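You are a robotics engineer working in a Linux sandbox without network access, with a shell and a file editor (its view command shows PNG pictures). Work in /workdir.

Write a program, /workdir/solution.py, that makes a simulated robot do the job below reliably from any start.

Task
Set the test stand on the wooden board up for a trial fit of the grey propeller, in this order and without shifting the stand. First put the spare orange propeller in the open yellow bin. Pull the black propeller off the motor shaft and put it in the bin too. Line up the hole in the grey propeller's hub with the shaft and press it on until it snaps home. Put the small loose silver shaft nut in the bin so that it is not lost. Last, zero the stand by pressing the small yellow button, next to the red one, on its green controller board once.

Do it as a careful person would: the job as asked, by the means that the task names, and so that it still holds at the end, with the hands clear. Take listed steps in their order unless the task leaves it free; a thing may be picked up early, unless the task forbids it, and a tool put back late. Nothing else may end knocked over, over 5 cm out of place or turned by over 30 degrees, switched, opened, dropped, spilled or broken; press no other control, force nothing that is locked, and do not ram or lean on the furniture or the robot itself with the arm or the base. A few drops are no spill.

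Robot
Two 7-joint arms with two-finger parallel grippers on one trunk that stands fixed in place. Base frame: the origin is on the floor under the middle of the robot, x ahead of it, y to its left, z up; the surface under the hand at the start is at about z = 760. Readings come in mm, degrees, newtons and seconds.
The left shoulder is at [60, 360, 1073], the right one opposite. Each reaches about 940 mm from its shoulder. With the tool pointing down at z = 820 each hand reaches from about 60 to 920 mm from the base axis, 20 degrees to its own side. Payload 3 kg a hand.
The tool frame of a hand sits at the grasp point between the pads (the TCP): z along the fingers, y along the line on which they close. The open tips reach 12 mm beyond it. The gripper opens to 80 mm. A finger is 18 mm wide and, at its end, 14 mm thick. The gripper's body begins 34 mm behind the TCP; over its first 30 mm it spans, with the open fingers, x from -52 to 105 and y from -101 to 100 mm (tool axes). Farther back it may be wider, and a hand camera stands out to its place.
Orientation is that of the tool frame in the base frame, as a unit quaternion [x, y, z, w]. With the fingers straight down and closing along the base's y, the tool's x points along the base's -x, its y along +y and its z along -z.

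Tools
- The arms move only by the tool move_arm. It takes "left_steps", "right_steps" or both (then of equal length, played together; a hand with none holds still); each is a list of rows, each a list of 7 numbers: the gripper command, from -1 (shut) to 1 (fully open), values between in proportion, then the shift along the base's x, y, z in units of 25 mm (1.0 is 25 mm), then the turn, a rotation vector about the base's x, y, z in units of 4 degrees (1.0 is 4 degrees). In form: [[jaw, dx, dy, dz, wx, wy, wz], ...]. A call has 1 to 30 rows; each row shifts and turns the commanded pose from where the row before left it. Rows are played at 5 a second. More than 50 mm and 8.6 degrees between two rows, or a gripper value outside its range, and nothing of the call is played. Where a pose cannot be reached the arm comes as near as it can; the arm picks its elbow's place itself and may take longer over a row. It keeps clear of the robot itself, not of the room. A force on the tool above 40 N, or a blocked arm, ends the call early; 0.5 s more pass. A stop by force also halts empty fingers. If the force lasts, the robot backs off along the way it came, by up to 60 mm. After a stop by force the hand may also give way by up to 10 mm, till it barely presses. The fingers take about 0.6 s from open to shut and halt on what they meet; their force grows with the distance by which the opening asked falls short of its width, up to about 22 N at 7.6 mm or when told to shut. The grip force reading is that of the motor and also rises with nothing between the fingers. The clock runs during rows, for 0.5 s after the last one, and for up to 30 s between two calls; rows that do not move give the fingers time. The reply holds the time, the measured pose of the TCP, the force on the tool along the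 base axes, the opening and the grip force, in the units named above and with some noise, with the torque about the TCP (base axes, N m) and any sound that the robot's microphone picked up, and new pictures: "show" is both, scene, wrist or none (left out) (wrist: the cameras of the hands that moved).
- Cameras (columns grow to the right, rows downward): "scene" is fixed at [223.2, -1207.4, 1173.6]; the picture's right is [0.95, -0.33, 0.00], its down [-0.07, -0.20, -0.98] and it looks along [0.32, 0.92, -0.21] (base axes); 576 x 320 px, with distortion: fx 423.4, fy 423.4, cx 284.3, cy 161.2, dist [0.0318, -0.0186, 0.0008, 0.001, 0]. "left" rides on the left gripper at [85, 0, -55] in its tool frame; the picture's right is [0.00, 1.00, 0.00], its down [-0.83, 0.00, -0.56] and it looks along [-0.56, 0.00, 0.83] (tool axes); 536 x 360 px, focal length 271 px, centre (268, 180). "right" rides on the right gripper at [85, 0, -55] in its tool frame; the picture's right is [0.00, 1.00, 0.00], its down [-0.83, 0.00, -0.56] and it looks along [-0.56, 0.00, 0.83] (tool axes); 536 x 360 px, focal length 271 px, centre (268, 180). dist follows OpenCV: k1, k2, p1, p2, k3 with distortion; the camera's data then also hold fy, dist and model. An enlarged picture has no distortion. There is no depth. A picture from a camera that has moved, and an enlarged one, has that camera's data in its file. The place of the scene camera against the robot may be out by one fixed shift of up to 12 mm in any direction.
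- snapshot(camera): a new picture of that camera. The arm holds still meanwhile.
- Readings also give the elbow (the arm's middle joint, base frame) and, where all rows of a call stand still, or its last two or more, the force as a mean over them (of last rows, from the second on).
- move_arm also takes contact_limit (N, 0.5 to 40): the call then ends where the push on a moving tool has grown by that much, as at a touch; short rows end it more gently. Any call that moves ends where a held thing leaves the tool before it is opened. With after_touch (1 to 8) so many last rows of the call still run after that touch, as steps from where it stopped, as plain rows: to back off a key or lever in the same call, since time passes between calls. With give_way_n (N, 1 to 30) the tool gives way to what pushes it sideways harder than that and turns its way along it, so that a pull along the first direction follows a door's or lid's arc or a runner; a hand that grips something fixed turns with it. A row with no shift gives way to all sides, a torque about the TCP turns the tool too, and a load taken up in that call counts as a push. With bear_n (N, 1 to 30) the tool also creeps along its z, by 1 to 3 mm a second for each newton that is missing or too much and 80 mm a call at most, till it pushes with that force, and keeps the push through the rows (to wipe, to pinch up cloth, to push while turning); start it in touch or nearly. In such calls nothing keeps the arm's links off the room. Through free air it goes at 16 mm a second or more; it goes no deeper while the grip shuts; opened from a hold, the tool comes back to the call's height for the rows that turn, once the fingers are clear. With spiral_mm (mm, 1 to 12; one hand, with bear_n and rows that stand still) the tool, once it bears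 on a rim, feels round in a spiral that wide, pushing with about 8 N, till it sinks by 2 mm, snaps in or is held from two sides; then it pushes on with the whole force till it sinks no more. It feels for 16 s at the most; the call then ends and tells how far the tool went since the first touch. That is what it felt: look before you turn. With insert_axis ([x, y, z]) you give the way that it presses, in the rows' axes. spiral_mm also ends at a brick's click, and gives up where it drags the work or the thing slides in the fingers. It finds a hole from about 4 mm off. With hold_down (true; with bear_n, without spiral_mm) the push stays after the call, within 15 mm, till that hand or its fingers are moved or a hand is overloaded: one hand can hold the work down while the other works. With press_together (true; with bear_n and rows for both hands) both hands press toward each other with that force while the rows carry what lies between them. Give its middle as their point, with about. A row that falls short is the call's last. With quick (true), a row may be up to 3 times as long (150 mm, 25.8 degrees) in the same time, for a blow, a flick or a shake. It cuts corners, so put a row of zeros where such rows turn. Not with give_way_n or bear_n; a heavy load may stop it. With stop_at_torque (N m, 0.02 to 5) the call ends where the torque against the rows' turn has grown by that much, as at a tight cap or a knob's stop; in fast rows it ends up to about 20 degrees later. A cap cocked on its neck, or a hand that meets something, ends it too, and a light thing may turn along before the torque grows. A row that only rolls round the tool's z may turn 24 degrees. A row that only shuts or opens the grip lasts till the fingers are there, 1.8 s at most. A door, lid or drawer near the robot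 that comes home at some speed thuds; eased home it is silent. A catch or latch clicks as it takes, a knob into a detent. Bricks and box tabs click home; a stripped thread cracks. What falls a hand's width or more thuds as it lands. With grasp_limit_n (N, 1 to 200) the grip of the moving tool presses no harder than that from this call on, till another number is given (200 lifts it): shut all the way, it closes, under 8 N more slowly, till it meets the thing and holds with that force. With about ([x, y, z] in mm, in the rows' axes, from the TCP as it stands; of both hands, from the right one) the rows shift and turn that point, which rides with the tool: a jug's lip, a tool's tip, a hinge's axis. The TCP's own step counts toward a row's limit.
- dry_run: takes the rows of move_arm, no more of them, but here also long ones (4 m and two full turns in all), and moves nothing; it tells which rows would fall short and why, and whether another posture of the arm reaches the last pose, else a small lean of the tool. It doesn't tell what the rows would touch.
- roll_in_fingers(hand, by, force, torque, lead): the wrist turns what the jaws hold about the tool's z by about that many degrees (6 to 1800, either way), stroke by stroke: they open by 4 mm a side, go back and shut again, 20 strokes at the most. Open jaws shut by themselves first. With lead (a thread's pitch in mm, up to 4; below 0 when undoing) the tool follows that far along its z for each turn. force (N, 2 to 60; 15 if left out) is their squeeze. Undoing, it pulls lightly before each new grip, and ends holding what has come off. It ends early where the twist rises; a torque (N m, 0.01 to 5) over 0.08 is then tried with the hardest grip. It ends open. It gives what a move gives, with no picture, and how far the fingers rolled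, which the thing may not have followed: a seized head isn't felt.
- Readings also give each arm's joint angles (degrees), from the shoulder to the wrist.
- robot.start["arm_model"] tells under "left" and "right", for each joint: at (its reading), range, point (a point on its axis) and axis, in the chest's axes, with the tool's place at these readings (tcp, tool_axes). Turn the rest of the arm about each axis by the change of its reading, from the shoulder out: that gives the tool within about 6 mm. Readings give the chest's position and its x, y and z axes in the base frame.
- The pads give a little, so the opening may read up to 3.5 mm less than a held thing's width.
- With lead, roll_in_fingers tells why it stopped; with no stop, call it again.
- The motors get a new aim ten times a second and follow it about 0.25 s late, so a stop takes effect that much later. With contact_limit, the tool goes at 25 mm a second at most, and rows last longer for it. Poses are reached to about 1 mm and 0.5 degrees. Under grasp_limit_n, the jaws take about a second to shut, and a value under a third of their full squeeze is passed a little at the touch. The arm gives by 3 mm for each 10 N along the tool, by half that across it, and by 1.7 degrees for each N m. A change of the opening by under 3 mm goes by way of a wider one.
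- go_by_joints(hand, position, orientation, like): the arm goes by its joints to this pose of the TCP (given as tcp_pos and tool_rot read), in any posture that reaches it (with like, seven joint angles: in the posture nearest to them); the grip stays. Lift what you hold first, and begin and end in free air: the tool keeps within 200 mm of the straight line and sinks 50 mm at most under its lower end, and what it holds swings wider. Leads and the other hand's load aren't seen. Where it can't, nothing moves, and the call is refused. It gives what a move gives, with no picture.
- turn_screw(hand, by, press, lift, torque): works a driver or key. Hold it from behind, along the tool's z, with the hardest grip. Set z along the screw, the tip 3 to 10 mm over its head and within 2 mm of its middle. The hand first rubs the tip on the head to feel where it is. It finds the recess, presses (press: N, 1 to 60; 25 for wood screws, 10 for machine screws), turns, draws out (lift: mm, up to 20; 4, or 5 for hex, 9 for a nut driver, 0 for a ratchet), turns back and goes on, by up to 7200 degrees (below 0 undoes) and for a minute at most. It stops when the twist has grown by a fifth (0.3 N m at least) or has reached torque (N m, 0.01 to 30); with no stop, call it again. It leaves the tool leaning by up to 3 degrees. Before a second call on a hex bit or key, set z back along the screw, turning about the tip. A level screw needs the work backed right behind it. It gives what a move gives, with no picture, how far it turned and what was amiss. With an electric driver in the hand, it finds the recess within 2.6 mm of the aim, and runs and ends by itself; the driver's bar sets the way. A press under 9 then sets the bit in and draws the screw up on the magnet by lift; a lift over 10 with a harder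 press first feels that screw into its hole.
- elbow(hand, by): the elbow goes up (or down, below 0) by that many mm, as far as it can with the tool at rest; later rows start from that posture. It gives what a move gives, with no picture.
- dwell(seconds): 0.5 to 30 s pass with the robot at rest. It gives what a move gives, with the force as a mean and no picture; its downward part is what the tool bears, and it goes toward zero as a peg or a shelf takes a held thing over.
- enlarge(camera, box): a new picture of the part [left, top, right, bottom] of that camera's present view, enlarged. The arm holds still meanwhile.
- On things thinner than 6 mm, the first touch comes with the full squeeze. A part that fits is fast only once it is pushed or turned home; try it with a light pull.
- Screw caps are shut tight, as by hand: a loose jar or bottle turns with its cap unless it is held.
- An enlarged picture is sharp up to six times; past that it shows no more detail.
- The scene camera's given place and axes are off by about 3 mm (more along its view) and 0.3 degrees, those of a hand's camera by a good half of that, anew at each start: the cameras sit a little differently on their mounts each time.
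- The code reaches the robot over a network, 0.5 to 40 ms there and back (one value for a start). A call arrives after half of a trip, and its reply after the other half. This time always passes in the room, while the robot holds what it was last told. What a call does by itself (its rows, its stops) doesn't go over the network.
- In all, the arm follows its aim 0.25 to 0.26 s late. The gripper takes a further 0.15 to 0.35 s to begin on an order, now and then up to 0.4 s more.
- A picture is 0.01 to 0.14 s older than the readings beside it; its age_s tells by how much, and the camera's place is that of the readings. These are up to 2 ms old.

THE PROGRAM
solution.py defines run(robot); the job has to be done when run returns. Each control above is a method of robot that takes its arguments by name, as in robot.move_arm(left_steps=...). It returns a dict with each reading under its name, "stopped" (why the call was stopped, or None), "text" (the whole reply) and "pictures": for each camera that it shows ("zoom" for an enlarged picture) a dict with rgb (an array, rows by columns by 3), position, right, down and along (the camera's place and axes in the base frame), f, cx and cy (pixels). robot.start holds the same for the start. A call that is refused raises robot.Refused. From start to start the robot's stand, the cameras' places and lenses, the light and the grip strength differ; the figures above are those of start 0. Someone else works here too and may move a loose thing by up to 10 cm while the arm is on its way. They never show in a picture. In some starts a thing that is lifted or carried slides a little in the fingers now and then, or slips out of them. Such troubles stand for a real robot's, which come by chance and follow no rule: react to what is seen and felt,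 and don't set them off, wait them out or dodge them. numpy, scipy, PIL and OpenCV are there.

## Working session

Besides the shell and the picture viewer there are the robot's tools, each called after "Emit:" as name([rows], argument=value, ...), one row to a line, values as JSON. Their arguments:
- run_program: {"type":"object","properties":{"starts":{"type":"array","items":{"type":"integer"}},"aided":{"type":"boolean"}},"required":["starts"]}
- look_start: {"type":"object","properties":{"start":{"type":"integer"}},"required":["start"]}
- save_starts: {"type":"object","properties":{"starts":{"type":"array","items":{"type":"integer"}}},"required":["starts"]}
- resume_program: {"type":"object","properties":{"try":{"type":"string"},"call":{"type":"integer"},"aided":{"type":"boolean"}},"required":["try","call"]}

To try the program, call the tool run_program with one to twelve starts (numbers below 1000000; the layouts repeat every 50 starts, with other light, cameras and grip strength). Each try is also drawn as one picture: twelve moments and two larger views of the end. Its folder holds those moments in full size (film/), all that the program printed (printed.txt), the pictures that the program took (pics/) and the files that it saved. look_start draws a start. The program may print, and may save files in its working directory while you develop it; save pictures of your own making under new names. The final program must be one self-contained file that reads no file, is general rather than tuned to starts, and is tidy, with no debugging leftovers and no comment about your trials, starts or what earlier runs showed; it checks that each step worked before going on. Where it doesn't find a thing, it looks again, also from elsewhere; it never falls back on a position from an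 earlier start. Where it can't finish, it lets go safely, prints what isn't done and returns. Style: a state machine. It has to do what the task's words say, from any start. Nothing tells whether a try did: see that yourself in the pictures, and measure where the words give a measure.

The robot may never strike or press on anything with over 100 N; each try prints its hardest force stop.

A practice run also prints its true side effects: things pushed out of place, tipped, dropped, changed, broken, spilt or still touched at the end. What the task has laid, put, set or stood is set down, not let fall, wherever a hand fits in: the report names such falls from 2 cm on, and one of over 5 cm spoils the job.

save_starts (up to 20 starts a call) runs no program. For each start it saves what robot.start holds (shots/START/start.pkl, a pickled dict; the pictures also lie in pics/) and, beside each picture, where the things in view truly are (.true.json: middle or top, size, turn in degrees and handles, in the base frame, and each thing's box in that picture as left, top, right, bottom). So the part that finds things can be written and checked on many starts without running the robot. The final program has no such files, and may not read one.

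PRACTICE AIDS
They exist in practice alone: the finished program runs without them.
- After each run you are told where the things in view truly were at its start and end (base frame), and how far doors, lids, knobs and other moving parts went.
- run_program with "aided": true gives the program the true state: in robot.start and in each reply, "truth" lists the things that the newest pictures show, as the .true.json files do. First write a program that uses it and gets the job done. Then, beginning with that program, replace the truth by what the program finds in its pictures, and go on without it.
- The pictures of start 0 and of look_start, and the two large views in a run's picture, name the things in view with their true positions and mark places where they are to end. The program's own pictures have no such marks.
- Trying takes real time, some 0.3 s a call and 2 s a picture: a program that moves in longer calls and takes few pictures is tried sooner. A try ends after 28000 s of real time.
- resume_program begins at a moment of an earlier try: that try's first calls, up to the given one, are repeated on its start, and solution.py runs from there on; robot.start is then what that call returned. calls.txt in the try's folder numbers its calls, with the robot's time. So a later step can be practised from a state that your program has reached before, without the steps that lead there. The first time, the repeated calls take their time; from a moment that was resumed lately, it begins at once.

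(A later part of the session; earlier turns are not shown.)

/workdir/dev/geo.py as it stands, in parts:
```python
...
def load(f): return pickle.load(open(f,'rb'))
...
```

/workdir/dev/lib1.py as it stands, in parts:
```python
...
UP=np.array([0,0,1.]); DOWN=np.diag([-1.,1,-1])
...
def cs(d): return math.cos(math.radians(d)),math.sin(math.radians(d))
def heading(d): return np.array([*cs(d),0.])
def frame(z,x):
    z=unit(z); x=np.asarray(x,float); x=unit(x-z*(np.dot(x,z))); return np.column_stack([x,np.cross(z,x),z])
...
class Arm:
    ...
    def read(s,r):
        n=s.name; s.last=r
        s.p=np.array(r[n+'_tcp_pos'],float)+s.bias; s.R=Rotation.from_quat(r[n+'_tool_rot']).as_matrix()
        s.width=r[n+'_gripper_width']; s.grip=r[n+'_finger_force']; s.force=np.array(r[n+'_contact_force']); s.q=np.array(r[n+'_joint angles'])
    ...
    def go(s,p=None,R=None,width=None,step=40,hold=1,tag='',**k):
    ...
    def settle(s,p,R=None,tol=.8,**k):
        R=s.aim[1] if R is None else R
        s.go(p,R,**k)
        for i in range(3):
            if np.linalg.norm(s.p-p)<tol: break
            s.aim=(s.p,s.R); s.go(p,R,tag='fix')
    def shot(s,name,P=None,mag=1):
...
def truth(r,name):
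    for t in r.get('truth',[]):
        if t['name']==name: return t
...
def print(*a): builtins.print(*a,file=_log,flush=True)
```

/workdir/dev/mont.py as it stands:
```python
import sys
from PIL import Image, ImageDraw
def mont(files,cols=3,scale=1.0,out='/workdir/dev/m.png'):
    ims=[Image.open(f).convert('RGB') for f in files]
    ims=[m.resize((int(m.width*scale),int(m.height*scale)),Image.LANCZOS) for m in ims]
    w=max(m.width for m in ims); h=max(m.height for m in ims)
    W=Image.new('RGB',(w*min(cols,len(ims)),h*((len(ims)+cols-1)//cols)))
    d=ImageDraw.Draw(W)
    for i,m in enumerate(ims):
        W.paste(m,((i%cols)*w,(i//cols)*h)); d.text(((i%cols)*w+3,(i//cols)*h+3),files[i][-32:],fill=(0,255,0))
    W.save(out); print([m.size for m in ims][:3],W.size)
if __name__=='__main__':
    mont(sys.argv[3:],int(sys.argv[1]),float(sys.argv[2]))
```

```bash
cd /workdir; d=$(ls -d runs/*_start0 | tail -1); echo $d; grep '>>' $d/log.txt | cut -c1-150; grep -c 'out of reach' $d/log.txt; python3 dev/mont.py 4 0.7 $d/near30.png $d/side28.png $d/far30.png $d/far40.png $d/near30b.png $d/side28b.png $d/far30b.png $d/far40b.png
```

```text
runs/020_start0
>> near 40 30
>> step [ 0.1 -0.2  3.8] [  2.7  69.2   7.9  52.4  17.3  34.9 -48.3] [-0.3  0.2  0.3]
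>> step [ 0.1 -0.3  2.6] [  2.7  69.4   7.9  52.3  17.3  34.9 -48.4] [-0.3  0.   0.1]
>> step [ 0.1 -0.5  1.4] [  2.7  69.5   7.9  52.2  17.3  34.9 -48.4] [-0.3  0.1  0. ]
>> step [ 0.8 -0.5  0.7] [  2.7  69.9   7.9  51.6  17.2  35.1 -48.3] [0.2 0.7 0.1]
>> step [ 1.  -0.6  1.2] [  2.7  69.9   7.9  51.6  17.2  35.1 -48.3] [0.1 0.2 0.2]
>> step [ 0.4 -0.1  0.8] [  3.1  69.9   7.4  51.4  17.   35.5 -47.3] [-0.7 -0.3  1.2]
>> step [ 0.5 -0.8  0.6] [  2.9  69.9   7.5  51.5  17.   35.4 -47.5] [0.3 0.5 0.2]
>> step [-0.5 -0.5 -0.3] [  2.9  69.6   7.6  52.1  17.1  35.1 -47.7] [0.6 0.7 0.4]
>> step [ 0.8  0.2 -1. ] [  3.   70.3   7.5  51.   17.   35.5 -47.4] [ 1.5  0.1 -0.4]
>> step [ 0.6  0.2 -1.1] [  3.   70.3   7.5  51.   17.   35.5 -47.5] [ 1.  -0.6  1.2]
>> dwell [ 0.7  0.2 -1.1] [  3.   70.3   7.5  51.   17.   35.5 -47.5]
>> dwell [ 0.7  0.2 -1.1] [  3.   70.3   7.5  51.   17.   35.5 -47.5]
>> dwell [ 0.7  0.2 -1.1] [  3.   70.3   7.5  51.   17.   35.5 -47.5]
>> dwell [ 0.7  0.2 -1.1] [  3.   70.3   7.5  51.   17.   35.5 -47.5]
>> step3 [ 1.   1.1 -3.3] [  3.1  70.8   7.5  50.4  16.9  35.5 -47.4]
>> step3 [-0.6  0.1 -4.6] [  3.   70.4   7.6  51.3  17.   35.1 -47.6]
>> step3 [-0.4  0.2 -4.3] [  3.   70.4   7.6  51.3  17.   35.1 -47.6]
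>> step3 [ 0.6  0.  -7.2] [  3.   71.1   7.6  50.3  16.9  35.3 -47.6]
>> side 38 28
>> step [ 0.3 -0.3  2.3] [  -2.2   71.4   18.6   50.2   -1.1   36.5 -127.1] [-0.2  0.4 -0.3]
>> step [ 0.3 -1.3  1.9] [  -2.3   71.4   18.6   50.4   -1.1   36.3 -127.2] [0.4 0.3 0.1]
>> step [-0.1 -0.9  1.7] [  -2.3   71.2   18.6   50.8   -1.1   36.1 -127.1] [-0.1 -0.3 -0.1]
>> step [-0.3 -0.6  1.2] [  -2.3   71.3   18.6   50.7   -1.1   36.1 -127.1] [ 0.6 -0.7  0.4]
>> step [-0.9 -1.3  1.1] [  -2.5   71.1   18.7   51.1   -1.1   36.  -127.2] [ 0.2  0.6 -0.7]
>> step [-0.4 -0.4 -0.1] [  -2.3   71.4   18.6   50.6   -1.1   36.1 -127.1] [-0.1 -0.5 -0.2]
>> step [ 0.1 -0.2 -0.8] [  -2.1   71.9   18.6   49.8   -1.1   36.5 -127.1] [ 0.6 -0.5 -1.4]
>> step [-0.4 -0.3  0. ] [  -2.3   71.5   18.6   50.6   -1.1   36.  -127.1] [ 0.2  0.1 -0.1]
>> step [-0.6 -0.1 -0.4] [  -2.3   71.5   18.6   50.6   -1.1   36.1 -127.1] [ 0.4  0.8 -0.2]
>> step [ 0.1 -0.5 -2.5] [  -2.2   72.    18.6   49.8   -1.1   36.4 -127.2] [ 0.1  0.3 -0.1]
>> dwell [ 0.3 -0.5 -2. ] [  -2.2   72.    18.6   49.8   -1.1   36.3 -127.2]
>> dwell [ 0.3 -0.5 -2. ] [  -2.2   72.    18.6   49.8   -1.1   36.3 -127.2]
>> dwell [ 0.3 -0.5 -2. ] [  -2.2   72.    18.6   49.8   -1.1   36.3 -127.2]
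>> dwell [ 0.3 -0.5 -2. ] [  -2.2   72.    18.6   49.8   -1.1   36.3 -127.2]
>> step3 [-0.7 -1.3 -3.6] [  -2.4   71.8   18.7   50.5   -1.1   35.8 -127.3]
>> step3 [-0.5 -1.6 -4.9] [  -2.3   72.1   18.7   50.    -1.1   36.  -127.3]
>> step3 [ 0.1 -0.2 -5.5] [  -2.1   72.4   18.6   49.5   -1.2   36.1 -127.3]
>> step3 [ 0.1 -0.4 -6.6] [  -2.1   72.6   18.6   49.4   -1.2   36.1 -127.3]
>> far 40 30
>> step [-0.2 -0.3  2.8] [ -15.9   79.    46.4   50.9  -36.8   38.3 -207. ] [ 0.6 -0.2  0.1]
>> step [-0.5 -1.1  1.9] [ -16.1   79.    46.4   51.1  -36.8   38.1 -207. ] [ 0.9  0.5 -1. ]
>> step [ 0.4 -1.6  0.7] [ -15.8   79.4   46.4   50.3  -36.7   38.4 -207.3] [-0.3 -0.2  0.3]
>> step [ 0.5 -1.4 -0.6] [ -15.8   79.5   46.3   50.3  -36.7   38.3 -207.3] [-0.1  0.1  0.1]
>> step [ 0.5 -1.5 -0.6] [ -15.8   79.5   46.3   50.3  -36.7   38.3 -207.3] [-0.3 -0.6 -1.1]
>> step [-0.1 -2.2 -1.4] [ -15.9   79.5   46.3   50.5  -36.7   38.1 -207.4] [0.1 0.3 0.5]
>> step [-0.2 -2.2 -2.5] [ -15.9   79.6   46.3   50.4  -36.7   38.1 -207.4] [ 0.1 -0.1 -0.2]
>> step [-0.2 -2.2 -2.4] [ -15.9   79.6   46.3   50.4  -36.7   38.1 -207.4] [-0.3 -0.7 -0.7]
>> step [ 0.7 -2.5 -3.4] [ -15.6   80.    46.3   49.6  -36.6   38.4 -207.7] [-0.7 -0.3 -0.9]
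>> step [ 0.1 -1.3 -3.5] [ -15.6   79.8   46.3   50.   -36.7   38.1 -207.4] [-0.2 -0.2 -0.1]
>> dwell [ 0.  -1.2 -3.6] [ -15.6   79.8   46.3   50.   -36.7   38.2 -207.4]
>> dwell [ 0.  -1.2 -3.6] [ -15.6   79.8   46.3   50.   -36.7   38.2 -207.4]
>> dwell [ 0.  -1.2 -3.6] [ -15.6   79.8   46.3   50.   -36.7   38.2 -207.4]
>> dwell [ 0.  -1.2 -3.6] [ -15.6   79.8   46.3   50.   -36.7   38.2 -207.4]
>> step3 [ 0.  -1.1 -4.4] [ -15.6   79.9   46.2   49.9  -36.7   38.1 -207.5]
>> step3 [-0.2 -1.8 -5.5] [ -15.7   79.9   46.2   50.1  -36.7   38.  -207.5]
>> step3 [-0.8 -1.8 -6.2] [ -15.8   79.9   46.2   50.4  -36.8   37.8 -207.4]
>> step3 [-0.6 -0.7 -7.5] [ -15.6   80.1   46.1   50.1  -36.7   37.8 -207.4]
>> far 40 40
>> step [-0.2 -0.2  2.1] [ -23.7   82.1   54.2   59.6  -43.9   26.5 -207. ] [ 0.1 -0.3  0. ]
>> step [-0.1 -0.3  2.2] [ -23.7   82.1   54.2   59.6  -43.9   26.5 -207. ] [0.5 0.2 0.2]
>> step [ 0.  -0.2  1.1] [ -23.7   82.2   54.1   59.5  -43.9   26.5 -207.1] [ 0.1  0.7 -0.8]
>> step [ 0.6 -0.4  0.2] [ -23.5   82.5   54.2   59.1  -43.8   26.6 -207.3] [-0.4  0.   0.9]
>> step [ 0.6 -0.7  0.3] [ -23.5   82.5   54.2   59.1  -43.8   26.6 -207.3] [ 0.4  0.3 -0.3]
>> step [ 0.6 -0.7  0.4] [ -23.5   82.4   54.2   59.1  -43.8   26.6 -207.3] [-0.1 -0.4  0.4]
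>> step [ 0.5 -0.6 -0.9] [ -23.5   82.6   54.2   59.   -43.8   26.5 -207.4] [0.8 0.6 0. ]
>> step [ 0.6 -0.7 -0.7] [ -23.5   82.6   54.2   59.   -43.8   26.5 -207.4] [-0.4  0.5 -0.1]
>> step [ 0.8 -0.6 -1.8] [ -23.4   82.7   54.2   58.9  -43.8   26.5 -207.5] [-0.3 -0.2  0.3]
>> step [ 0.8 -0.6 -1.7] [ -23.4   82.7   54.2   58.9  -43.8   26.5 -207.4] [ 0.2 -0.3 -0.2]
>> dwell [ 0.8 -0.6 -1.6] [ -23.4   82.7   54.2   58.9  -43.8   26.5 -207.4]
>> dwell [ 0.8 -0.5 -1.6] [ -23.4   82.7   54.2   58.9  -43.8   26.5 -207.4]
>> dwell [ 0.8 -0.6 -1.6] [ -23.4   82.7   54.2   58.9  -43.8   26.5 -207.4]
>> dwell [ 0.8 -0.5 -1.6] [ -23.4   82.7   54.2   58.9  -43.8   26.5 -207.4]
>> step3 [ 1.   0.4 -3.1] [ -23.2   82.9   54.1   58.5  -43.8   26.5 -207.6]
>> step3 [ 0.7 -1.  -4.1] [ -23.3   83.    54.1   58.6  -43.8   26.4 -207.6]
>> step3 [ 0.9  0.1 -4. ] [ -23.1   83.    54.1   58.4  -43.7   26.5 -207.6]
>> step3 [ 1.   0.3 -6.2] [ -23.    83.3   54.1   58.1  -43.7   26.4 -207.8]
0
[(375, 251), (375, 251), (375, 251)] (1500, 502)
```

View /workdir/dev/m.png

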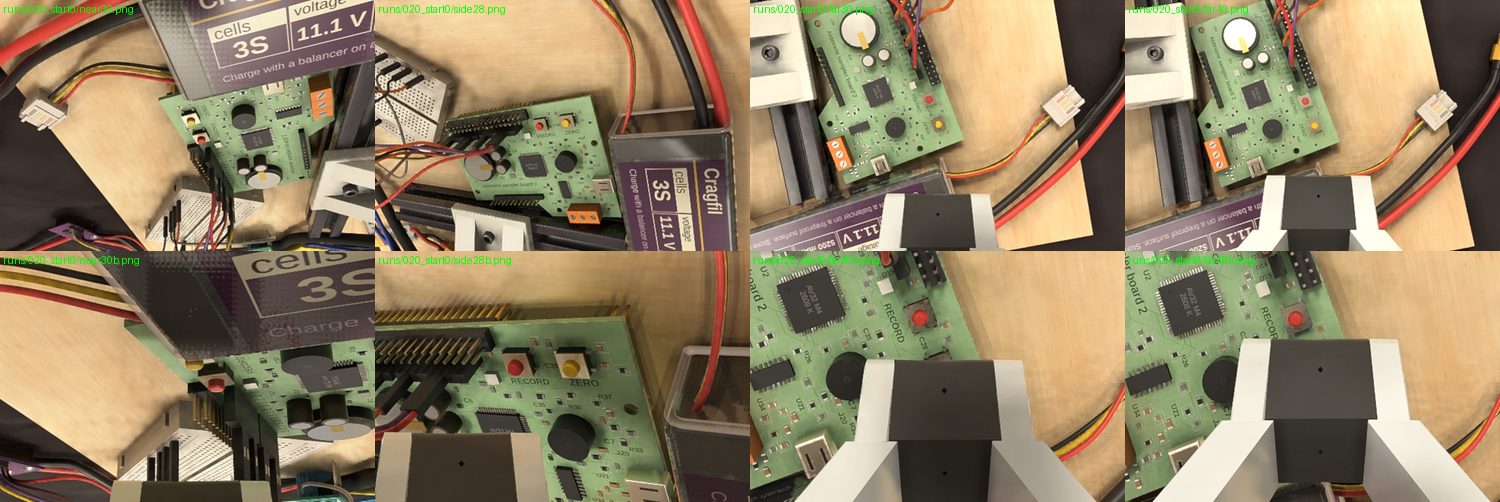

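```bash
cd /workdir; cat > dev/e16.py <<'E'
def run(robot):
    Lf,A=Arm(robot,'left'),Arm(robot,'right')
    off=np.array(truth(robot.start,'parts bin')['centre'])-[550,180,822]; off[2]=0
    Lf.go([480,380,1080],DOWN)
    Bt=off+[910,-233,786]
    A.go([600,-260,1020],DOWN,width=0)
    def mv(rows,**k):
        r=robot.move_arm(right_steps=[[-1,*(float(x) for x in np.array(d)/25),0,0,0] for d in rows],**k); A.read(r); A.aim=(A.p,A.R); return r
    hd,th=38,26
    f=heading(hd); l=heading(hd+90); z=-UP*cs(th)[0]+f*cs(th)[1]; R=frame(z,-l); tip=R@[3,-13*np.sign(R[:,1]@f),12]
    A.go(Bt+[-170,-80,150],R); A.go(Bt-tip+[0,0,70]);  A.go(Bt-tip+[0,0,30])
    for d in (0,.05,.2):
        L=[]
        for i in range(6): mv([[0,0,-d]]); L.append(A.p)
        print('>> noise',d,np.diff(L,axis=0).ravel())
    for of,amp,kw in [(-2,8,{}),(-2,5,{}),(-2,8,dict(contact_limit=5,after_touch=1)),(-4,8,{}),(-.5,8,{})]:
      for rep in range(5):
        Pb=Bt+of*f-tip
        A.go(Pb+[0,0,25],R); r=A.shot('a',Bt,4); t=truth(r,'zero button')
        if t: Bt=np.array(t['handles'][0]); Pb=Bt+of*f-tip
        A.settle(Pb+[0,0,amp+1],step=10,tol=.8)
        for i in range(16):
            r=mv([[0,0,-amp-.6],[0,0,amp]],**kw); c=r['text'].count('click')
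            if c or 'touch' in r['text']: break
        e=A.p-Pb-[0,0,amp]
        r2=mv([[0,0,10]]); print('>>',of,amp,len(kw),t and t['centre'],i,e,'clicks',c,r2['text'].count('click'),'touch' in r['text'])
    A.go(Pb+[0,0,25],R); r=A.shot('a',Bt,4); t=truth(r,'zero button'); print('>>',t); A.go(Pb+[0,0,100],R)
E
cat dev/lib1.py dev/e16.py > solution.py
```

```text
(no output)
```

Emit:
run_program(starts=[0], aided=true)

```text
start 0: the program ran to its end; ended at 346 s after 376 calls; force stops 0; side effects: none; picture: runs/021_start0/film.png
truly, at the start (base frame, mm): orange propeller middle [550.0, -270.0, 765.0], turned -90.0 degrees; parts bin middle [550.0, 180.0, 822.0], turned -90.0 degrees; motor bell middle [827.0, -113.0, 874.0], turned to 0.0 degrees (shut 0.0, open 360.0); black propeller middle [811.0, -97.0, 874.0], turned -134.0 degrees; spinner nut middle [643.0, -170.0, 765.0], turned -90.0 degrees; grey propeller middle [580.0, -50.0, 765.0], turned 0.0 degrees; pliers middle [785.0, 217.0, 768.0], turned -8.0 degrees; marker pen middle [460.0, -450.0, 769.0], turned -90.0 degrees
truly, at the end (base frame, mm): orange propeller middle [550.0, -270.0, 765.0], turned -90.0 degrees; parts bin middle [550.0, 180.0, 822.0], turned -90.0 degrees; motor bell middle [827.0, -113.0, 874.0], turned to 0.0 degrees (shut 0.0, open 360.0); black propeller middle [811.0, -97.0, 874.0], turned -134.0 degrees; spinner nut middle [643.0, -170.0, 765.0], turned -90.0 degrees; zero button middle [926.0, -229.0, 785.0], slid to -0.0 (shut 0.0, open 1.0); jumper wire middle [982.0, -182.0, 832.0]; jumper wire middle [969.0, -148.0, 827.0]; jumper wire middle [997.0, -160.0, 831.0]; jumper wire middle [982.0, -143.0, 832.0]; record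 button middle [932.0, -217.0, 785.0], slid to -0.0 (shut 0.0, open 1.0); jumper wire middle [975.0, -145.0, 821.0]; controller board middle [919.0, -194.0, 784.0], turned -26.0 degrees; balance wire middle [919.0, -267.0, 780.0]; balance wire middle [918.0, -267.0, 778.0]; jumper wire middle [1013.0, -175.0, 809.0]
truly, parts that move: motor bell turns from 0 (shut) to 360 (open) degrees: 0 at the start, 0 to 0 on the way, 0 at the end; zero button slides from 0 (shut) to 1 (open) mm: -0 at the start, -0 to -0 on the way, -0 at the end; record button slides from 0 (shut) to 1 (open) mm: -0 at the start, -0 to -0 on the way, -0 at the end
```

```bash
cd /workdir; d=$(ls -d runs/*_start0 | tail -1); echo $d; grep '>>' $d/log.txt | cut -c1-150; grep -c 'out of reach' $d/log.txt;  grep -v '>>' $d/log.txt | grep -c click
```

```text
runs/021_start0
>> noise 0 [ 0.   0.   0.  -0.1  0.   0.   0.1  0.   0.  -0.1  0.   0.   0.1  0.   0. ]
>> noise 0.05 [ 0.1  0.   0.  -0.4 -1.  -0.2  0.   0.   0.2  0.   0.   0.  -1.   0.3 -0.4]
>> noise 0.2 [ 0.3  0.6  0.2  0.7 -0.3 -0.5 -0.4 -0.7 -0.1 -0.2  0.  -0.4  0.   0.   0. ]
>> -2 8 0 [910.0, -233.0, 785.0] 4 [-0.7  0.7 -3.1] clicks 1 0 False
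>> -2 8 0 [910.0, -233.0, 785.0] 4 [ 0.3  0.2 -2. ] clicks 1 0 False
>> -2 8 0 [910.0, -232.0, 785.0] 6 [ 0.2 -0.2 -4.5] clicks 1 0 False
>> -2 8 0 [910.0, -232.0, 785.0] 4 [ 0.1  1.1 -2.4] clicks 1 0 False
>> -2 8 0 [910.0, -232.0, 785.0] 3 [-1.1 -0.6 -3.5] clicks 1 0 False
>> -2 5 0 [910.0, -232.0, 785.0] 8 [-0.3  1.6 -3.2] clicks 1 0 False
>> -2 5 0 [910.0, -232.0, 785.0] 6 [-1.1 -0.8 -2.9] clicks 1 0 False
>> -2 5 0 [910.0, -232.0, 785.0] 7 [-0.3  0.4 -4.7] clicks 1 0 False
>> -2 5 0 [911.0, -232.0, 785.0] 4 [ 0.8 -1.2 -2.5] clicks 1 0 False
>> -2 5 0 [911.0, -231.0, 785.0] 2 [ 0.2  0.5 -0.4] clicks 1 0 False
>> -2 8 2 [911.0, -231.0, 785.0] 3 [ 1.6 -1.1 -3.3] clicks 1 0 False
>> -2 8 2 [911.0, -231.0, 785.0] 6 [-1.6 -1.5 -2.1] clicks 1 0 False
>> -2 8 2 [910.0, -230.0, 785.0] 5 [-0.1 -0.6 -4.1] clicks 1 0 False
>> -2 8 2 [911.0, -230.0, 785.0] 6 [ 1.  -0.7 -3. ] clicks 1 0 False
>> -2 8 2 [912.0, -230.0, 785.0] 2 [ 0.8  0.  -2.3] clicks 1 0 False
>> -4 8 0 [912.0, -229.0, 785.0] 5 [-0.4  0.1 -3.1] clicks 1 0 False
>> -4 8 0 [912.0, -229.0, 785.0] 11 [ 1.   0.7 -6.6] clicks 1 0 False
>> -4 8 0 [918.0, -230.0, 785.0] 5 [-2.6 -0.8 -2.1] clicks 1 0 False
>> -4 8 0 [917.0, -231.0, 785.0] 9 [ 0.5  0.3 -4.9] clicks 1 0 False
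>> -4 8 0 [918.0, -231.0, 785.0] 5 [ 1.2 -0.1 -2.4] clicks 1 0 False
>> -0.5 8 0 [918.0, -231.0, 785.0] 4 [-0.9  0.8 -2.3] clicks 1 0 False
>> -0.5 8 0 [920.0, -229.0, 785.0] 15 [-3.8 -3.3 -7.7] clicks 0 0 False
>> -0.5 8 0 [926.0, -229.0, 785.0] 15 [-9.3 -0.1  3. ] clicks 0 0 False
>> -0.5 8 0 [926.0, -229.0, 785.0] 15 [-7.8 -1.9  0.7] clicks 0 0 False
>> -0.5 8 0 [926.0, -229.0, 785.0] 15 [-9.1 -1.  -3. ] clicks 0 0 False
>> {'name': 'zero button', 'centre': [926.0, -229.0, 785.0], 'handles': [[926.0, -229.0, 786.0]], 'moves': 'slides', 'axis': [0.0, 0.0, -1.0], 'now': 
19
0
```

```bash
cd /workdir; f=""; for s in 1 2 5 7; do for n in orange_near grey_near grey_held grey_s1; do f="$f runs/014_start$s/$n.png"; done; done; python3 dev/mont.py 4 0.72 $f
```

```text
[(385, 259), (385, 259), (385, 259)] (1540, 1036)
```

View /workdir/dev/m.png

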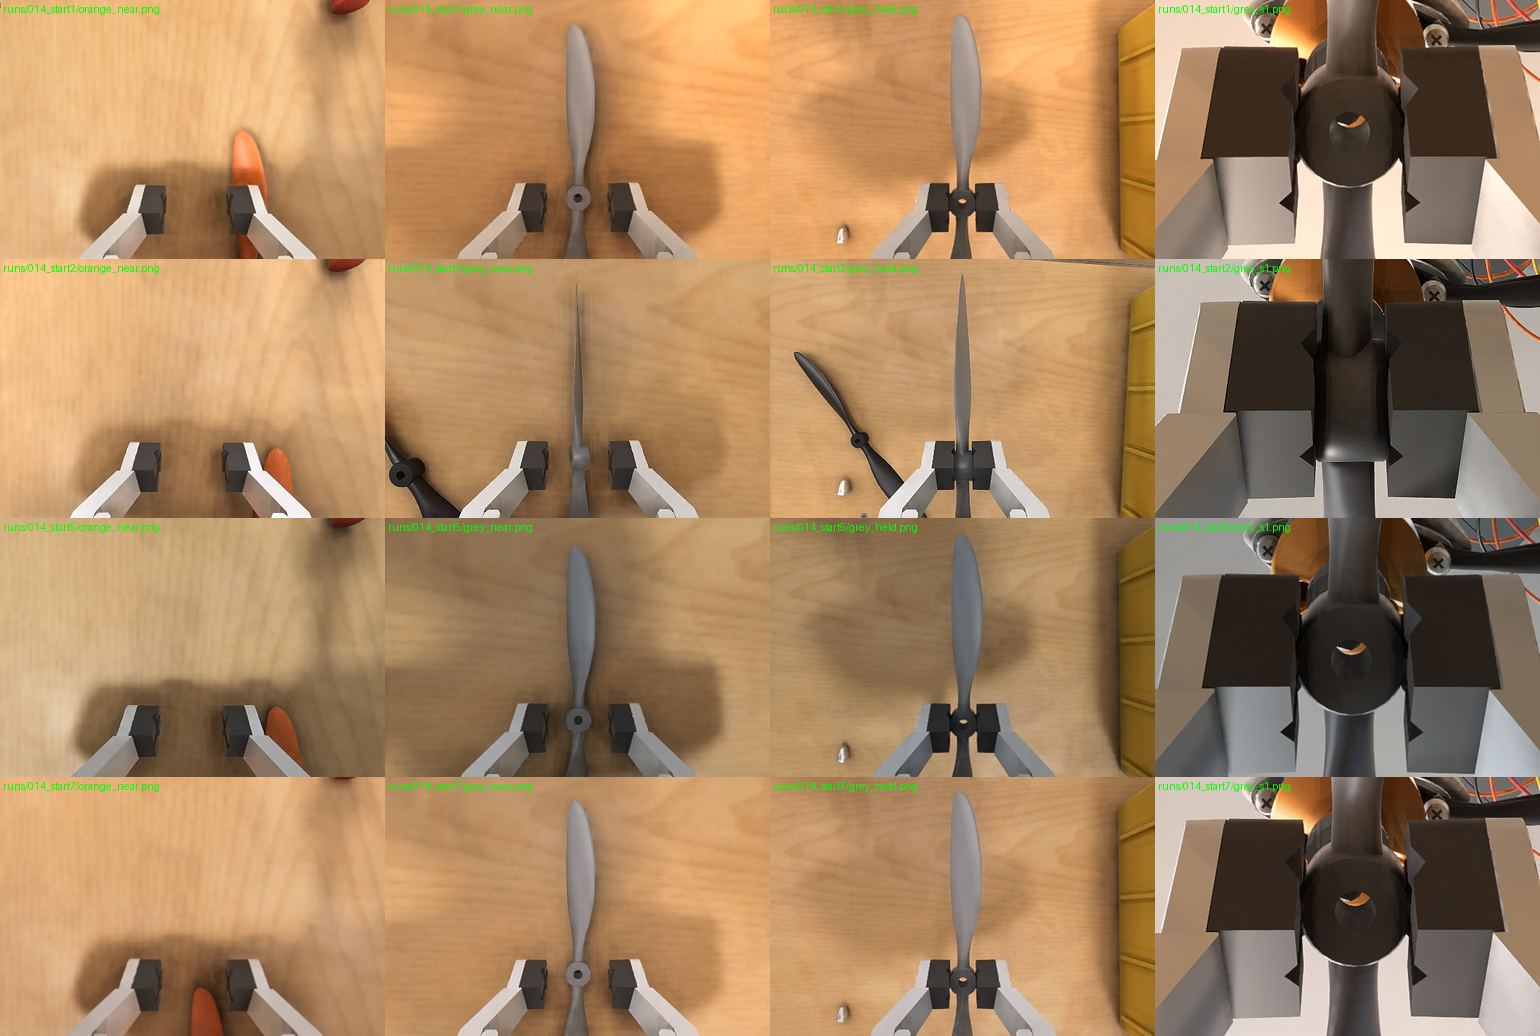

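```bash
cd /workdir; for s in 1 2 3 5 6 7 8 9; do echo "== $s"; grep -E '^>>|left the tool|thud' runs/014_start$s/printed.txt | grep -v -E 'above|near|p2|press|\{' | sed -e 's/array(//' -e 's/ propeller//' -e 's/\[[0-9. ,-]*\], \(-\?[0-9.]*\), \([0-9]*\), \[[0-9., ]*\])/\1 \2/' | cut -c1-110 | tr -s ' ' | tr '\n' ';'; echo; done
```

```text
== 1
>> orange held ([-5.8, -0.1, 9. ]), -89.0 1 w 13.6 39.1;>> orange g0 ([-6.1, 0.1, 10.2]), 132.0 46 w 13.6 39.0;>> orange g1 [-59.2 -0.9 45.9] 2.4 39.2;>> orange p0 ([-58.9, -0.6, 45.9]), 19.0 75 w 1.4 38.6;>> orange p1 ([-59.3, -1.1, 45.7]), 19.0 75 w 1.4 39.1;>> black held ([-6.9, -0.2, 10. ]), -134.0 90 w 13.4 38.8;>> black g0 ([-7.5, -0.2, 9.7]), -98.0 45 w 13.4 39.3;>> black g1 [-81. 0.8 47.6] 2.2 39.0;>> black p0 ([-81.7, -0.1, 47.6]), 171.0 106 w 1.2 38.9;>> black p1 ([-82.7, 0.2, 44.9]), 174.0 106 w 1.2 38.8;>> grey held ([-5.9, -0.2, 9.9]), 0.0 0 w 13.1 38.4;>> grey s0 ([-5.8, -0.2, 9.3]), 46.0 90 w 13.1 39.1;>> the left tool went since the first touch: [11.0, -10.7, 1.2] | heard: snap | stopped in row 5 (left hand): ;>> spinner nut held ([-2.6, -0.5, 7.5]), -89.0 90 w 9.1 38.8;>> spinner nut p1 ([-2.3, 0.5, 7.7]), 178.0 56 w 9.1 38.5;
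== 2
>> orange held ([-6.3, 0.2, 9. ]), -100.0 1 w 13.3 30.1;>> orange g0 ([-6.4, 0.2, 9.7]), 132.0 46 w 13.3 29.9;>> orange g1 [-60.3 -0.2 46.1] 2.7 30.2;>> orange p0 ([-59.8, -0.6, 50.8]), 19.0 76 w 1.2 30.0;>> orange p1 ([-60.5, -0.6, 49.6]), 19.0 76 w 1.2 30.2;>> black held ([-6.6, -0.5, 9.1]), -134.0 90 w 13.1 29.6;90 left [ 504.3 -114.5 867.9] err [-0.4 0.1 0.8] 0.5 F [ 0.2 0.6 -0.3] w 0.3 22.9 J [ 33 30 11 116 102 ;>> black g0 ([-64. , 30.4, 97.3]), -94.0 3 w 0.3 23.2;>> black g1 [ -63.6 -105.2 72.3] 0.0 20.6;>> black p0 ([ 12.6, -330.3, 246.7]), -94.0 3 w 0.0 20.6;>> black p1 ([ 9.4, -328.6, 87.9]), -94.0 3 w 0.0 21.0;>> grey held ([-3.8, -0.4, 5. ]), 4.0 90 w 9.0 29.7;>> grey s0 ([-3.8, -0.5, 4.6]), 49.0 44 w 9.0 29.7;>> the left tool went since the first touch: [11.6, 4.8, 7.2] | stopped in row 5 (left hand): it sank and bear;>> spinner nut held ([-3. , 0.2, 7.2]), -91.0 91 w 9.0 30.0;>> spinner nut p1 None w 9.0 29.9;
== 3
>> orange held ([-6.2, -0.2, 9.7]), -90.0 0 w 13.0 41.1;>> orange g0 ([-7.5, 0.5, 12.2]), 133.0 45 w 12.9 41.0;>> orange g1 [-59.8 -1.9 45.8] 1.8 40.7;>> orange p0 ([-59.5, -1.2, 45.5]), 19.0 75 w 1.5 41.4;53 fix left [558.9 251.4 880. ] err [-1.6 1.6 -0.6] 0.1 F [ 0.3 0.2 -0.6] w 0.0 28.7 J [ 17 12 -5 136 ;>> orange p1 ([-55.3, -6.4, 86.3]), 28.0 175 w 0.0 29.5;>> black held ([-7.2, -0.1, 8.7]), -134.0 90 w 13.1 40.3;>> black g0 ([-6.7, -0.5, 9. ]), -97.0 45 w 13.1 41.0;>> black g1 [-82.4 0.9 47.3] 1.9 40.9;>> black p0 ([-82.3, -0.6, 47. ]), 171.0 106 w 0.8 40.9;>> black p1 ([-82.7, -0.5, 46.3]), 173.0 106 w 0.8 40.8;>> grey held ([-5.7, 0.4, 9.9]), 0.0 0 w 13.3 41.6;>> grey s0 ([-5.8, 0.1, 9.4]), 46.0 90 w 13.3 41.0;>> the left tool went since the first touch: [11.3, -10.4, 0.5] | heard: snap | stopped in row 5 (left hand): ;>> spinner nut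 held ([-3. , -0.3, 10.2]), -90.0 90 w 8.7 41.4;>> spinner nut p1 ([-3.6, 0.3, 10.6]), 164.0 55 w 8.7 41.1;
== 5
>> orange held ([-5.9, -0.4, 8.9]), -91.0 2 w 13.1 25.4;>> orange g0 ([-5.8, -0.3, 9.6]), 132.0 47 w 13.1 25.1;>> orange g1 [-60.6 -0.5 46. ] 2.6 24.6;>> orange p0 ([-60.8, -1. , 45.7]), 19.0 75 w 1.1 24.8;>> orange p1 ([-62.3, -1.1, 44. ]), 19.0 75 w 1.1 24.6;>> black held ([-6.8, 0.2, 10.6]), -134.0 90 w 13.3 25.1;>> black g0 ([-7.4, 0.2, 9.6]), -97.0 45 w 13.3 25.3;>> black g1 [-80.3 0.6 47.7] 2.8 25.2;>> black p0 ([-80.6, 0.4, 47.5]), 171.0 106 w 1.0 24.9;>> black p1 ([-81.9, 0.7, 44.2]), 174.0 106 w 1.0 24.9;>> grey held ([-5.5, -0.1, 9.1]), 0.0 0 w 13.3 25.7;>> grey s0 ([-5.7, 0.3, 10. ]), 46.0 90 w 13.3 24.6;>> the left tool went since the first touch: [10.8, -11.1, 1.5] | heard: snap | stopped in row 5 (left hand): ;>> spinner nut held ([-3.4, 0.4, 8.1]), -91.0 90 w 9.1 24.8;>> spinner nut p1 ([-3.4, 0.2, 8.4]), 179.0 56 w 9.1 25.0;183 left [450.8 224. 877.8] err [ 0.1 -0.1 0. ] 0.0 F [0.7 0.1 0.5] w 22.1 0.1 J [ 26 8 4 141 -37 57 -;
== 6
>> orange held ([-6.2, -0.5, 9.1]), -90.0 0 w 13.3 41.1;>> orange g0 ([-6.2, 0.1, 9.1]), 132.0 45 w 13.3 41.0;>> orange g1 [-60. -0.5 46.8] 2.0 40.8;>> orange p0 ([-59.5, -0.6, 46.4]), 19.0 75 w 0.9 41.2;>> orange p1 ([-60.5, -1.2, 44.7]), 19.0 75 w 0.9 41.1;>> black held ([-6.3, -0.2, 9.8]), -134.0 90 w 13.1 40.9;>> black g0 ([-7.2, -0.6, 10. ]), -97.0 45 w 13.1 40.3;>> black g1 [-82.1 0.4 45.8] 1.9 40.7;>> black p0 ([-87.6, -0.3, 49.3]), 170.0 107 w 0.8 41.2;>> black p1 ([-89.8, -0. , 45.4]), 174.0 106 w 0.8 41.0;>> grey held ([-5.6, 0. , 9.2]), 0.0 0 w 13.0 40.8;>> grey s0 ([-6.6, -0.3, 10. ]), 46.0 90 w 13.0 41.1;>> the left tool went since the first touch: [11.4, -10.5, 0.7] | heard: snap | stopped in row 5 (left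 hand): ;>> spinner nut held ([-3.3, 0.3, 7.9]), -91.0 91 w 8.9 41.1;177 left [500. 146. 958.9] err [ 57.2 -202.8 2.8] 61.3 F [-0.5 1.2 0.5] w 0.0 31.2 J [ 39 28 4 94;>> spinner nut p1 ([-279.8, -213.1, 32.9]), -20.0 116 w 0.0 31.4;
== 7
>> orange held ([-5.4, -0.4, 9.6]), -90.0 2 w 13.3 29.5;>> orange g0 ([-5.5, 0.1, 9.4]), 132.0 44 w 13.3 30.3;>> orange g1 [-58.5 0.2 46. ] 3.0 29.7;>> orange p0 ([-58.4, -0.8, 46.2]), 19.0 75 w 1.4 29.7;>> orange p1 ([-59.1, -0.5, 45.1]), 19.0 75 w 1.4 30.4;>> black held ([-7.9, -0. , 9.7]), -134.0 90 w 13.2 29.9;>> black g0 ([-7.3, -0.1, 10.2]), -98.0 45 w 13.2 30.1;>> black g1 [-80.4 0.2 47.8] 2.8 29.9;>> black p0 ([-80.4, 1. , 46.8]), 170.0 106 w 1.2 29.9;>> black p1 ([-82.1, 0.6, 44.3]), 174.0 106 w 1.2 30.1;>> grey held ([-7.1, -0.3, 9.3]), 0.0 0 w 13.3 29.7;>> grey s0 ([-6.8, 0.3, 9.1]), 46.0 90 w 13.3 30.0;>> the left tool went since the first touch: [10.5, -11.2, 0.7] | heard: snap | stopped in row 5 (left hand): ;>> spinner nut held ([-4.1, 0.3, 8. ]), -91.0 90 w 9.1 29.5;>> spinner nut p1 ([-3.3, 0.5, 7.9]), 176.0 55 w 9.1 29.9;186 left [499.5 224.2 877.4] err [-0.2 -0.1 0.1] 0.5 F [0.6 0.5 1.2] w 22.1 0.1 J [ 25 13 2 133 -38 57 -;
== 8
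>> orange held ([-6. , 0.1, 9.6]), -90.0 0 w 13.2 30.9;>> orange g0 ([-5.6, -0.1, 9.3]), 132.0 45 w 13.2 31.2;>> orange g1 [-59.9 -1. 47.2] 1.8 30.4;>> orange p0 ([-60.5, -0.6, 46.9]), 19.0 75 w 1.4 30.4;>> orange p1 ([-61.6, -0.7, 44.2]), 19.0 75 w 1.4 30.9;>> black held ([-6.7, 0.3, 10.4]), -134.0 90 w 13.3 31.1;>> black g0 ([-6.1, -0.5, 10. ]), -98.0 44 w 13.3 31.2;>> black g1 [-80.3 0.4 46.9] 2.1 31.1;>> black p0 ([-80.9, 0.3, 47.4]), 171.0 106 w 1.0 31.1;>> black p1 ([-81.7, 0.7, 43.7]), 174.0 106 w 1.0 31.0;>> grey held ([-6. , 0.3, 9.8]), 0.0 2 w 13.2 31.2;>> grey s0 ([-6.3, -0.2, 9.4]), 45.0 91 w 13.2 31.1;>> the left tool went since the first touch: [11.5, -10.4, 0.2] | heard: snap | stopped in row 5 (left hand): ;>> spinner nut held ([-2.7, 0.1, 8. ]), -89.0 90 w 9.2 30.8;>> spinner nut p1 ([-3. , -0.1, 7.4]), 178.0 55 w 9.2 31.3;176 left [550.1 173.3 875.8] err [-0.1 0. 0.1] 0.0 F [ 0.6 0.8 -0.1] w 21.7 0.2 J [ 29 22 0 119 -34 6;
== 9
>> orange held ([-5.6, -0.3, 9.2]), -90.0 0 w 13.4 24.8;>> orange g0 ([-6.5, 0.2, 8.6]), 132.0 45 w 13.4 25.0;>> orange g1 [-58.7 0. 47.3] 2.2 24.9;>> orange p0 ([-59. , -0.6, 47.2]), 19.0 75 w 1.2 25.0;>> orange p1 ([-61.4, -0.6, 44. ]), 19.0 74 w 1.2 25.1;>> black held ([-6.3, -0.4, 9.9]), -134.0 90 w 13.4 25.1;>> black g0 ([-6.6, 0.2, 10.3]), -98.0 45 w 13.4 25.5;>> black g1 [-79.9 0.5 46.4] 2.8 24.9;>> black p0 ([-79.9, 0.7, 46.3]), 170.0 106 w 1.2 25.3;>> black p1 ([-81.6, 0.7, 42.6]), 174.0 106 w 1.2 25.1;>> grey held ([-6.6, -0.4, 9.4]), 0.0 0 w 13.4 24.4;>> grey s0 ([-7. , 0.1, 9.6]), 46.0 90 w 13.4 24.8;>> the left tool went since the first touch: [10.8, -10.8, 0.6] | heard: snap | stopped in row 5 (left hand): ;>> spinner nut held ([-3.1, -0.2, 9.3]), -92.0 90 w 9.0 25.0;>> spinner nut p1 ([-2.9, 0. , 8.2]), 178.0 55 w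 9.0 25.2;
```

```bash
cd /workdir; python3 dev/mont.py 3 0.9 runs/004_start0/bin.png runs/005_start0/bin1.png runs/007_start0/binA.png runs/014_start1/black_near.png runs/010_start0/s0z.png runs/005_start0/sidez6.png runs/014_start1/orange_p0.png runs/014_start1/black_p0.png runs/014_start1/spinner_p2.png; python3 -c "
import pickle;a=pickle.load(open('shots/3/start.pkl','rb'))['arm_model'];print(a['left']['range'])"
```

```text
[(482, 324), (482, 324), (482, 324)] (1446, 972)
[[-164.0, 164.0], [-99.0, 99.0], [-164.0, 164.0], [6.0, 174.0], [-164.0, 164.0], [-33.0, 179.0], [-209.0, 119.0]]
```

View /workdir/dev/m.png

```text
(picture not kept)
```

```bash
cd /workdir; python3 - <<'E'
import pickle,numpy as np,cv2
rows=[]
for k in range(4):
    row=[]
    for s in range(k*3,k*3+3):
        r=pickle.load(open(f'shots/{s*3+1}/start.pkl','rb'))
        im=r['pictures']['left' if s%2 else 'right']['rgb']
        a=im[245:335,85:175]; b=im[245:335,361:451]
        row.append(cv2.resize(np.hstack([a,b]),None,fx=2.6,fy=2.6,interpolation=cv2.INTER_CUBIC))
    rows.append(np.hstack(row))
cv2.imwrite('dev/m.png',np.vstack(rows)[:,:,::-1])
E
```

```text
(no output)
```

View /workdir/dev/m.png

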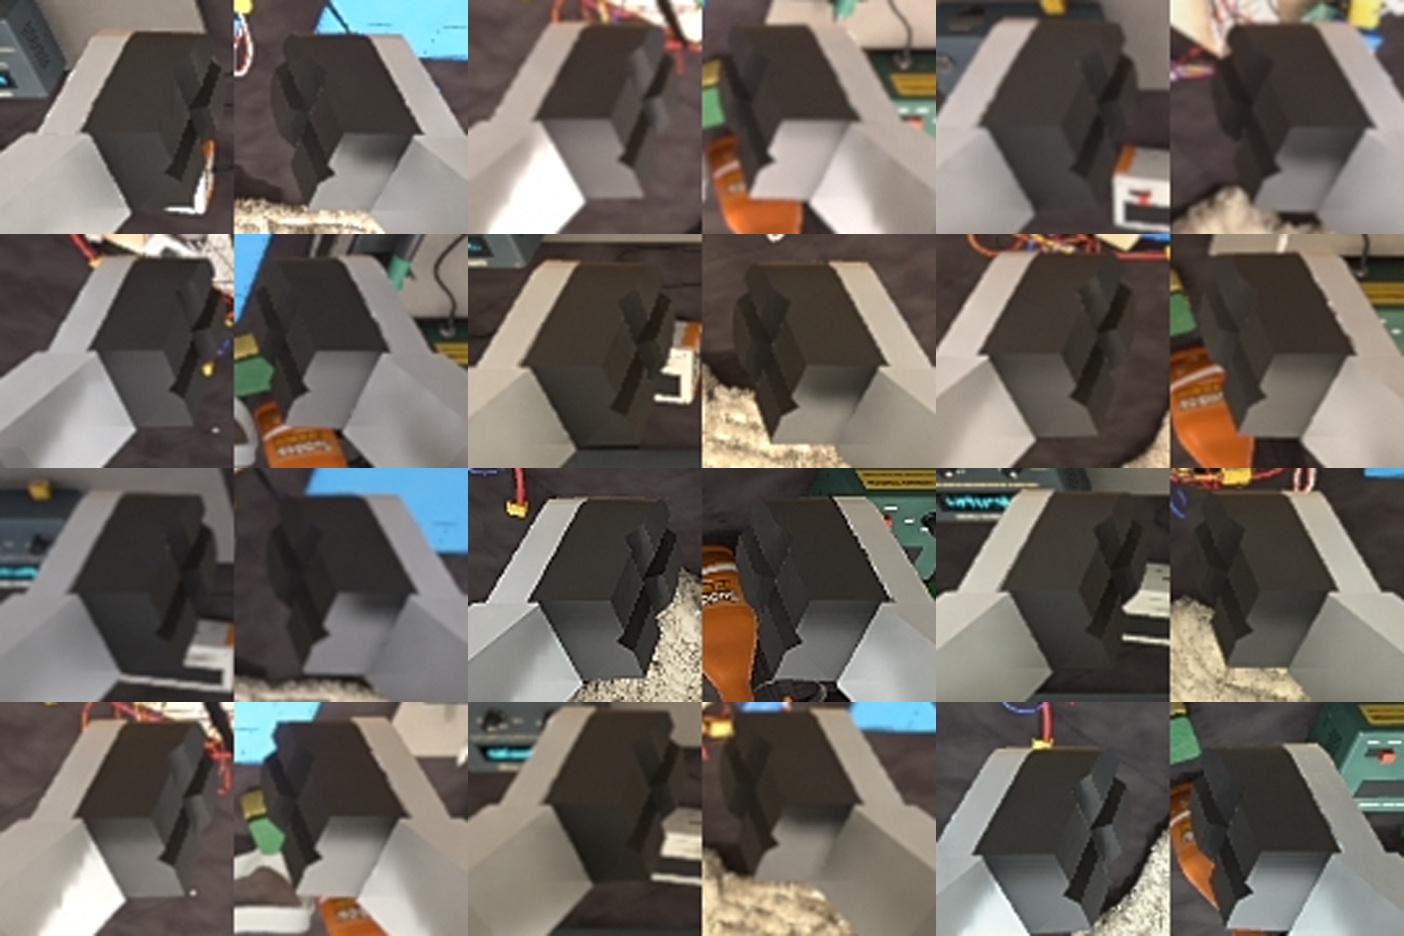

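```bash
cd /workdir; cat runs/015_start1/pics/005_zoom.json; echo; head -5 runs/015_start1/calls.txt | cut -c1-200; cat > dev/t4.py <<'E'
import pickle,numpy as np,cv2
np.set_printoptions(precision=2,suppress=True,linewidth=200)
def corner(rgb,side):
    K=4
    g=np.log(rgb.astype(np.float32).mean(2)+8)
    if side>0: g=g[:,::-1]
    crop=cv2.resize(g[244:344,96:156],None,fx=K,fy=K,interpolation=cv2.INTER_CUBIC)
    v,u=(np.mgrid[0:60*K,0:24*K]+.5)/K
    v=v-33; u=u-4
    d=u-np.where(v<0,-.47*v,.53*v)
    T=(-d*np.exp(-d*d/4.)*(np.abs(v)>1.5)).astype(np.float32)
    S=cv2.matchTemplate(crop,T,cv2.TM_CCORR)/np.abs(T).sum()
    _,m,_,(x,y)=cv2.minMaxLoc(S)
    x=96+x/K+4
    return (x if side<0 else 536-x),244+y/K+33,m
out=[]
for s in range(50):
    r=pickle.load(open(f'shots/{s}/start.pkl','rb'))
    for h in('left','right'):
        a=corner(r['pictures'][h]['rgb'],-1); b=corner(r['pictures'][h]['rgb'],1)
        out.append([(a[0]+b[0])/2,b[0]-a[0],(a[1]+b[1])/2,b[1]-a[1],a[2],b[2],r[h+'_gripper_width']])
out=np.array(out); print(out.mean(0),out.std(0)); print(out.min(0),out.max(0)); print(np.sort(out[:,3]))
E
python3 dev/t4.py
```

```text
{"position": [704.3, -281.4, 965.0], "right": [-0.6384, 0.7698, -0.0014], "down": [0.3357, 0.2801, 0.8994], "along": [0.6927, 0.5736, -0.4371], "f": 1083.4, "cx": 224.0, "cy": 692.0, "age_s": 0.053}
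1 1.9 s move_arm
2 3.7 s move_arm
3 6.0 s move_arm
4 6.0 s enlarge
5 8.4 s move_arm
[268.55 314.29 291.35   0.29   0.49   0.39  79.99] [3.26 7.18 4.04 0.78 0.04 0.05 0.16]
[260.75 296.5  282.5   -3.75   0.39   0.23  79.5 ] [275.38 332.5  303.     3.25   0.59   0.5   80.3 ]
[-3.75 -1.25 -1.   -0.75 -0.75 -0.75 -0.75 -0.75 -0.5  -0.5  -0.5  -0.5  -0.5  -0.25 -0.25 -0.25 -0.25 -0.25 -0.25 -0.25 -0.25 -0.25 -0.25 -0.25  0.    0.    0.    0.    0.    0.    0.    0.    0.
  0.    0.    0.    0.    0.    0.    0.    0.25  0.25  0.25  0.25  0.25  0.25  0.25  0.25  0.25  0.25  0.25  0.25  0.25  0.25  0.5   0.5   0.5   0.5   0.5   0.5   0.5   0.5   0.5   0.5   0.5   0.5
  0.5   0.5   0.75  0.75  0.75  0.75  0.75  0.75  0.75  0.75  0.75  0.75  0.75  0.75  0.75  0.75  1.    1.    1.    1.    1.    1.    1.    1.    1.    1.    1.25  1.25  1.5   1.5   1.5   1.5   1.75
  3.25]
```

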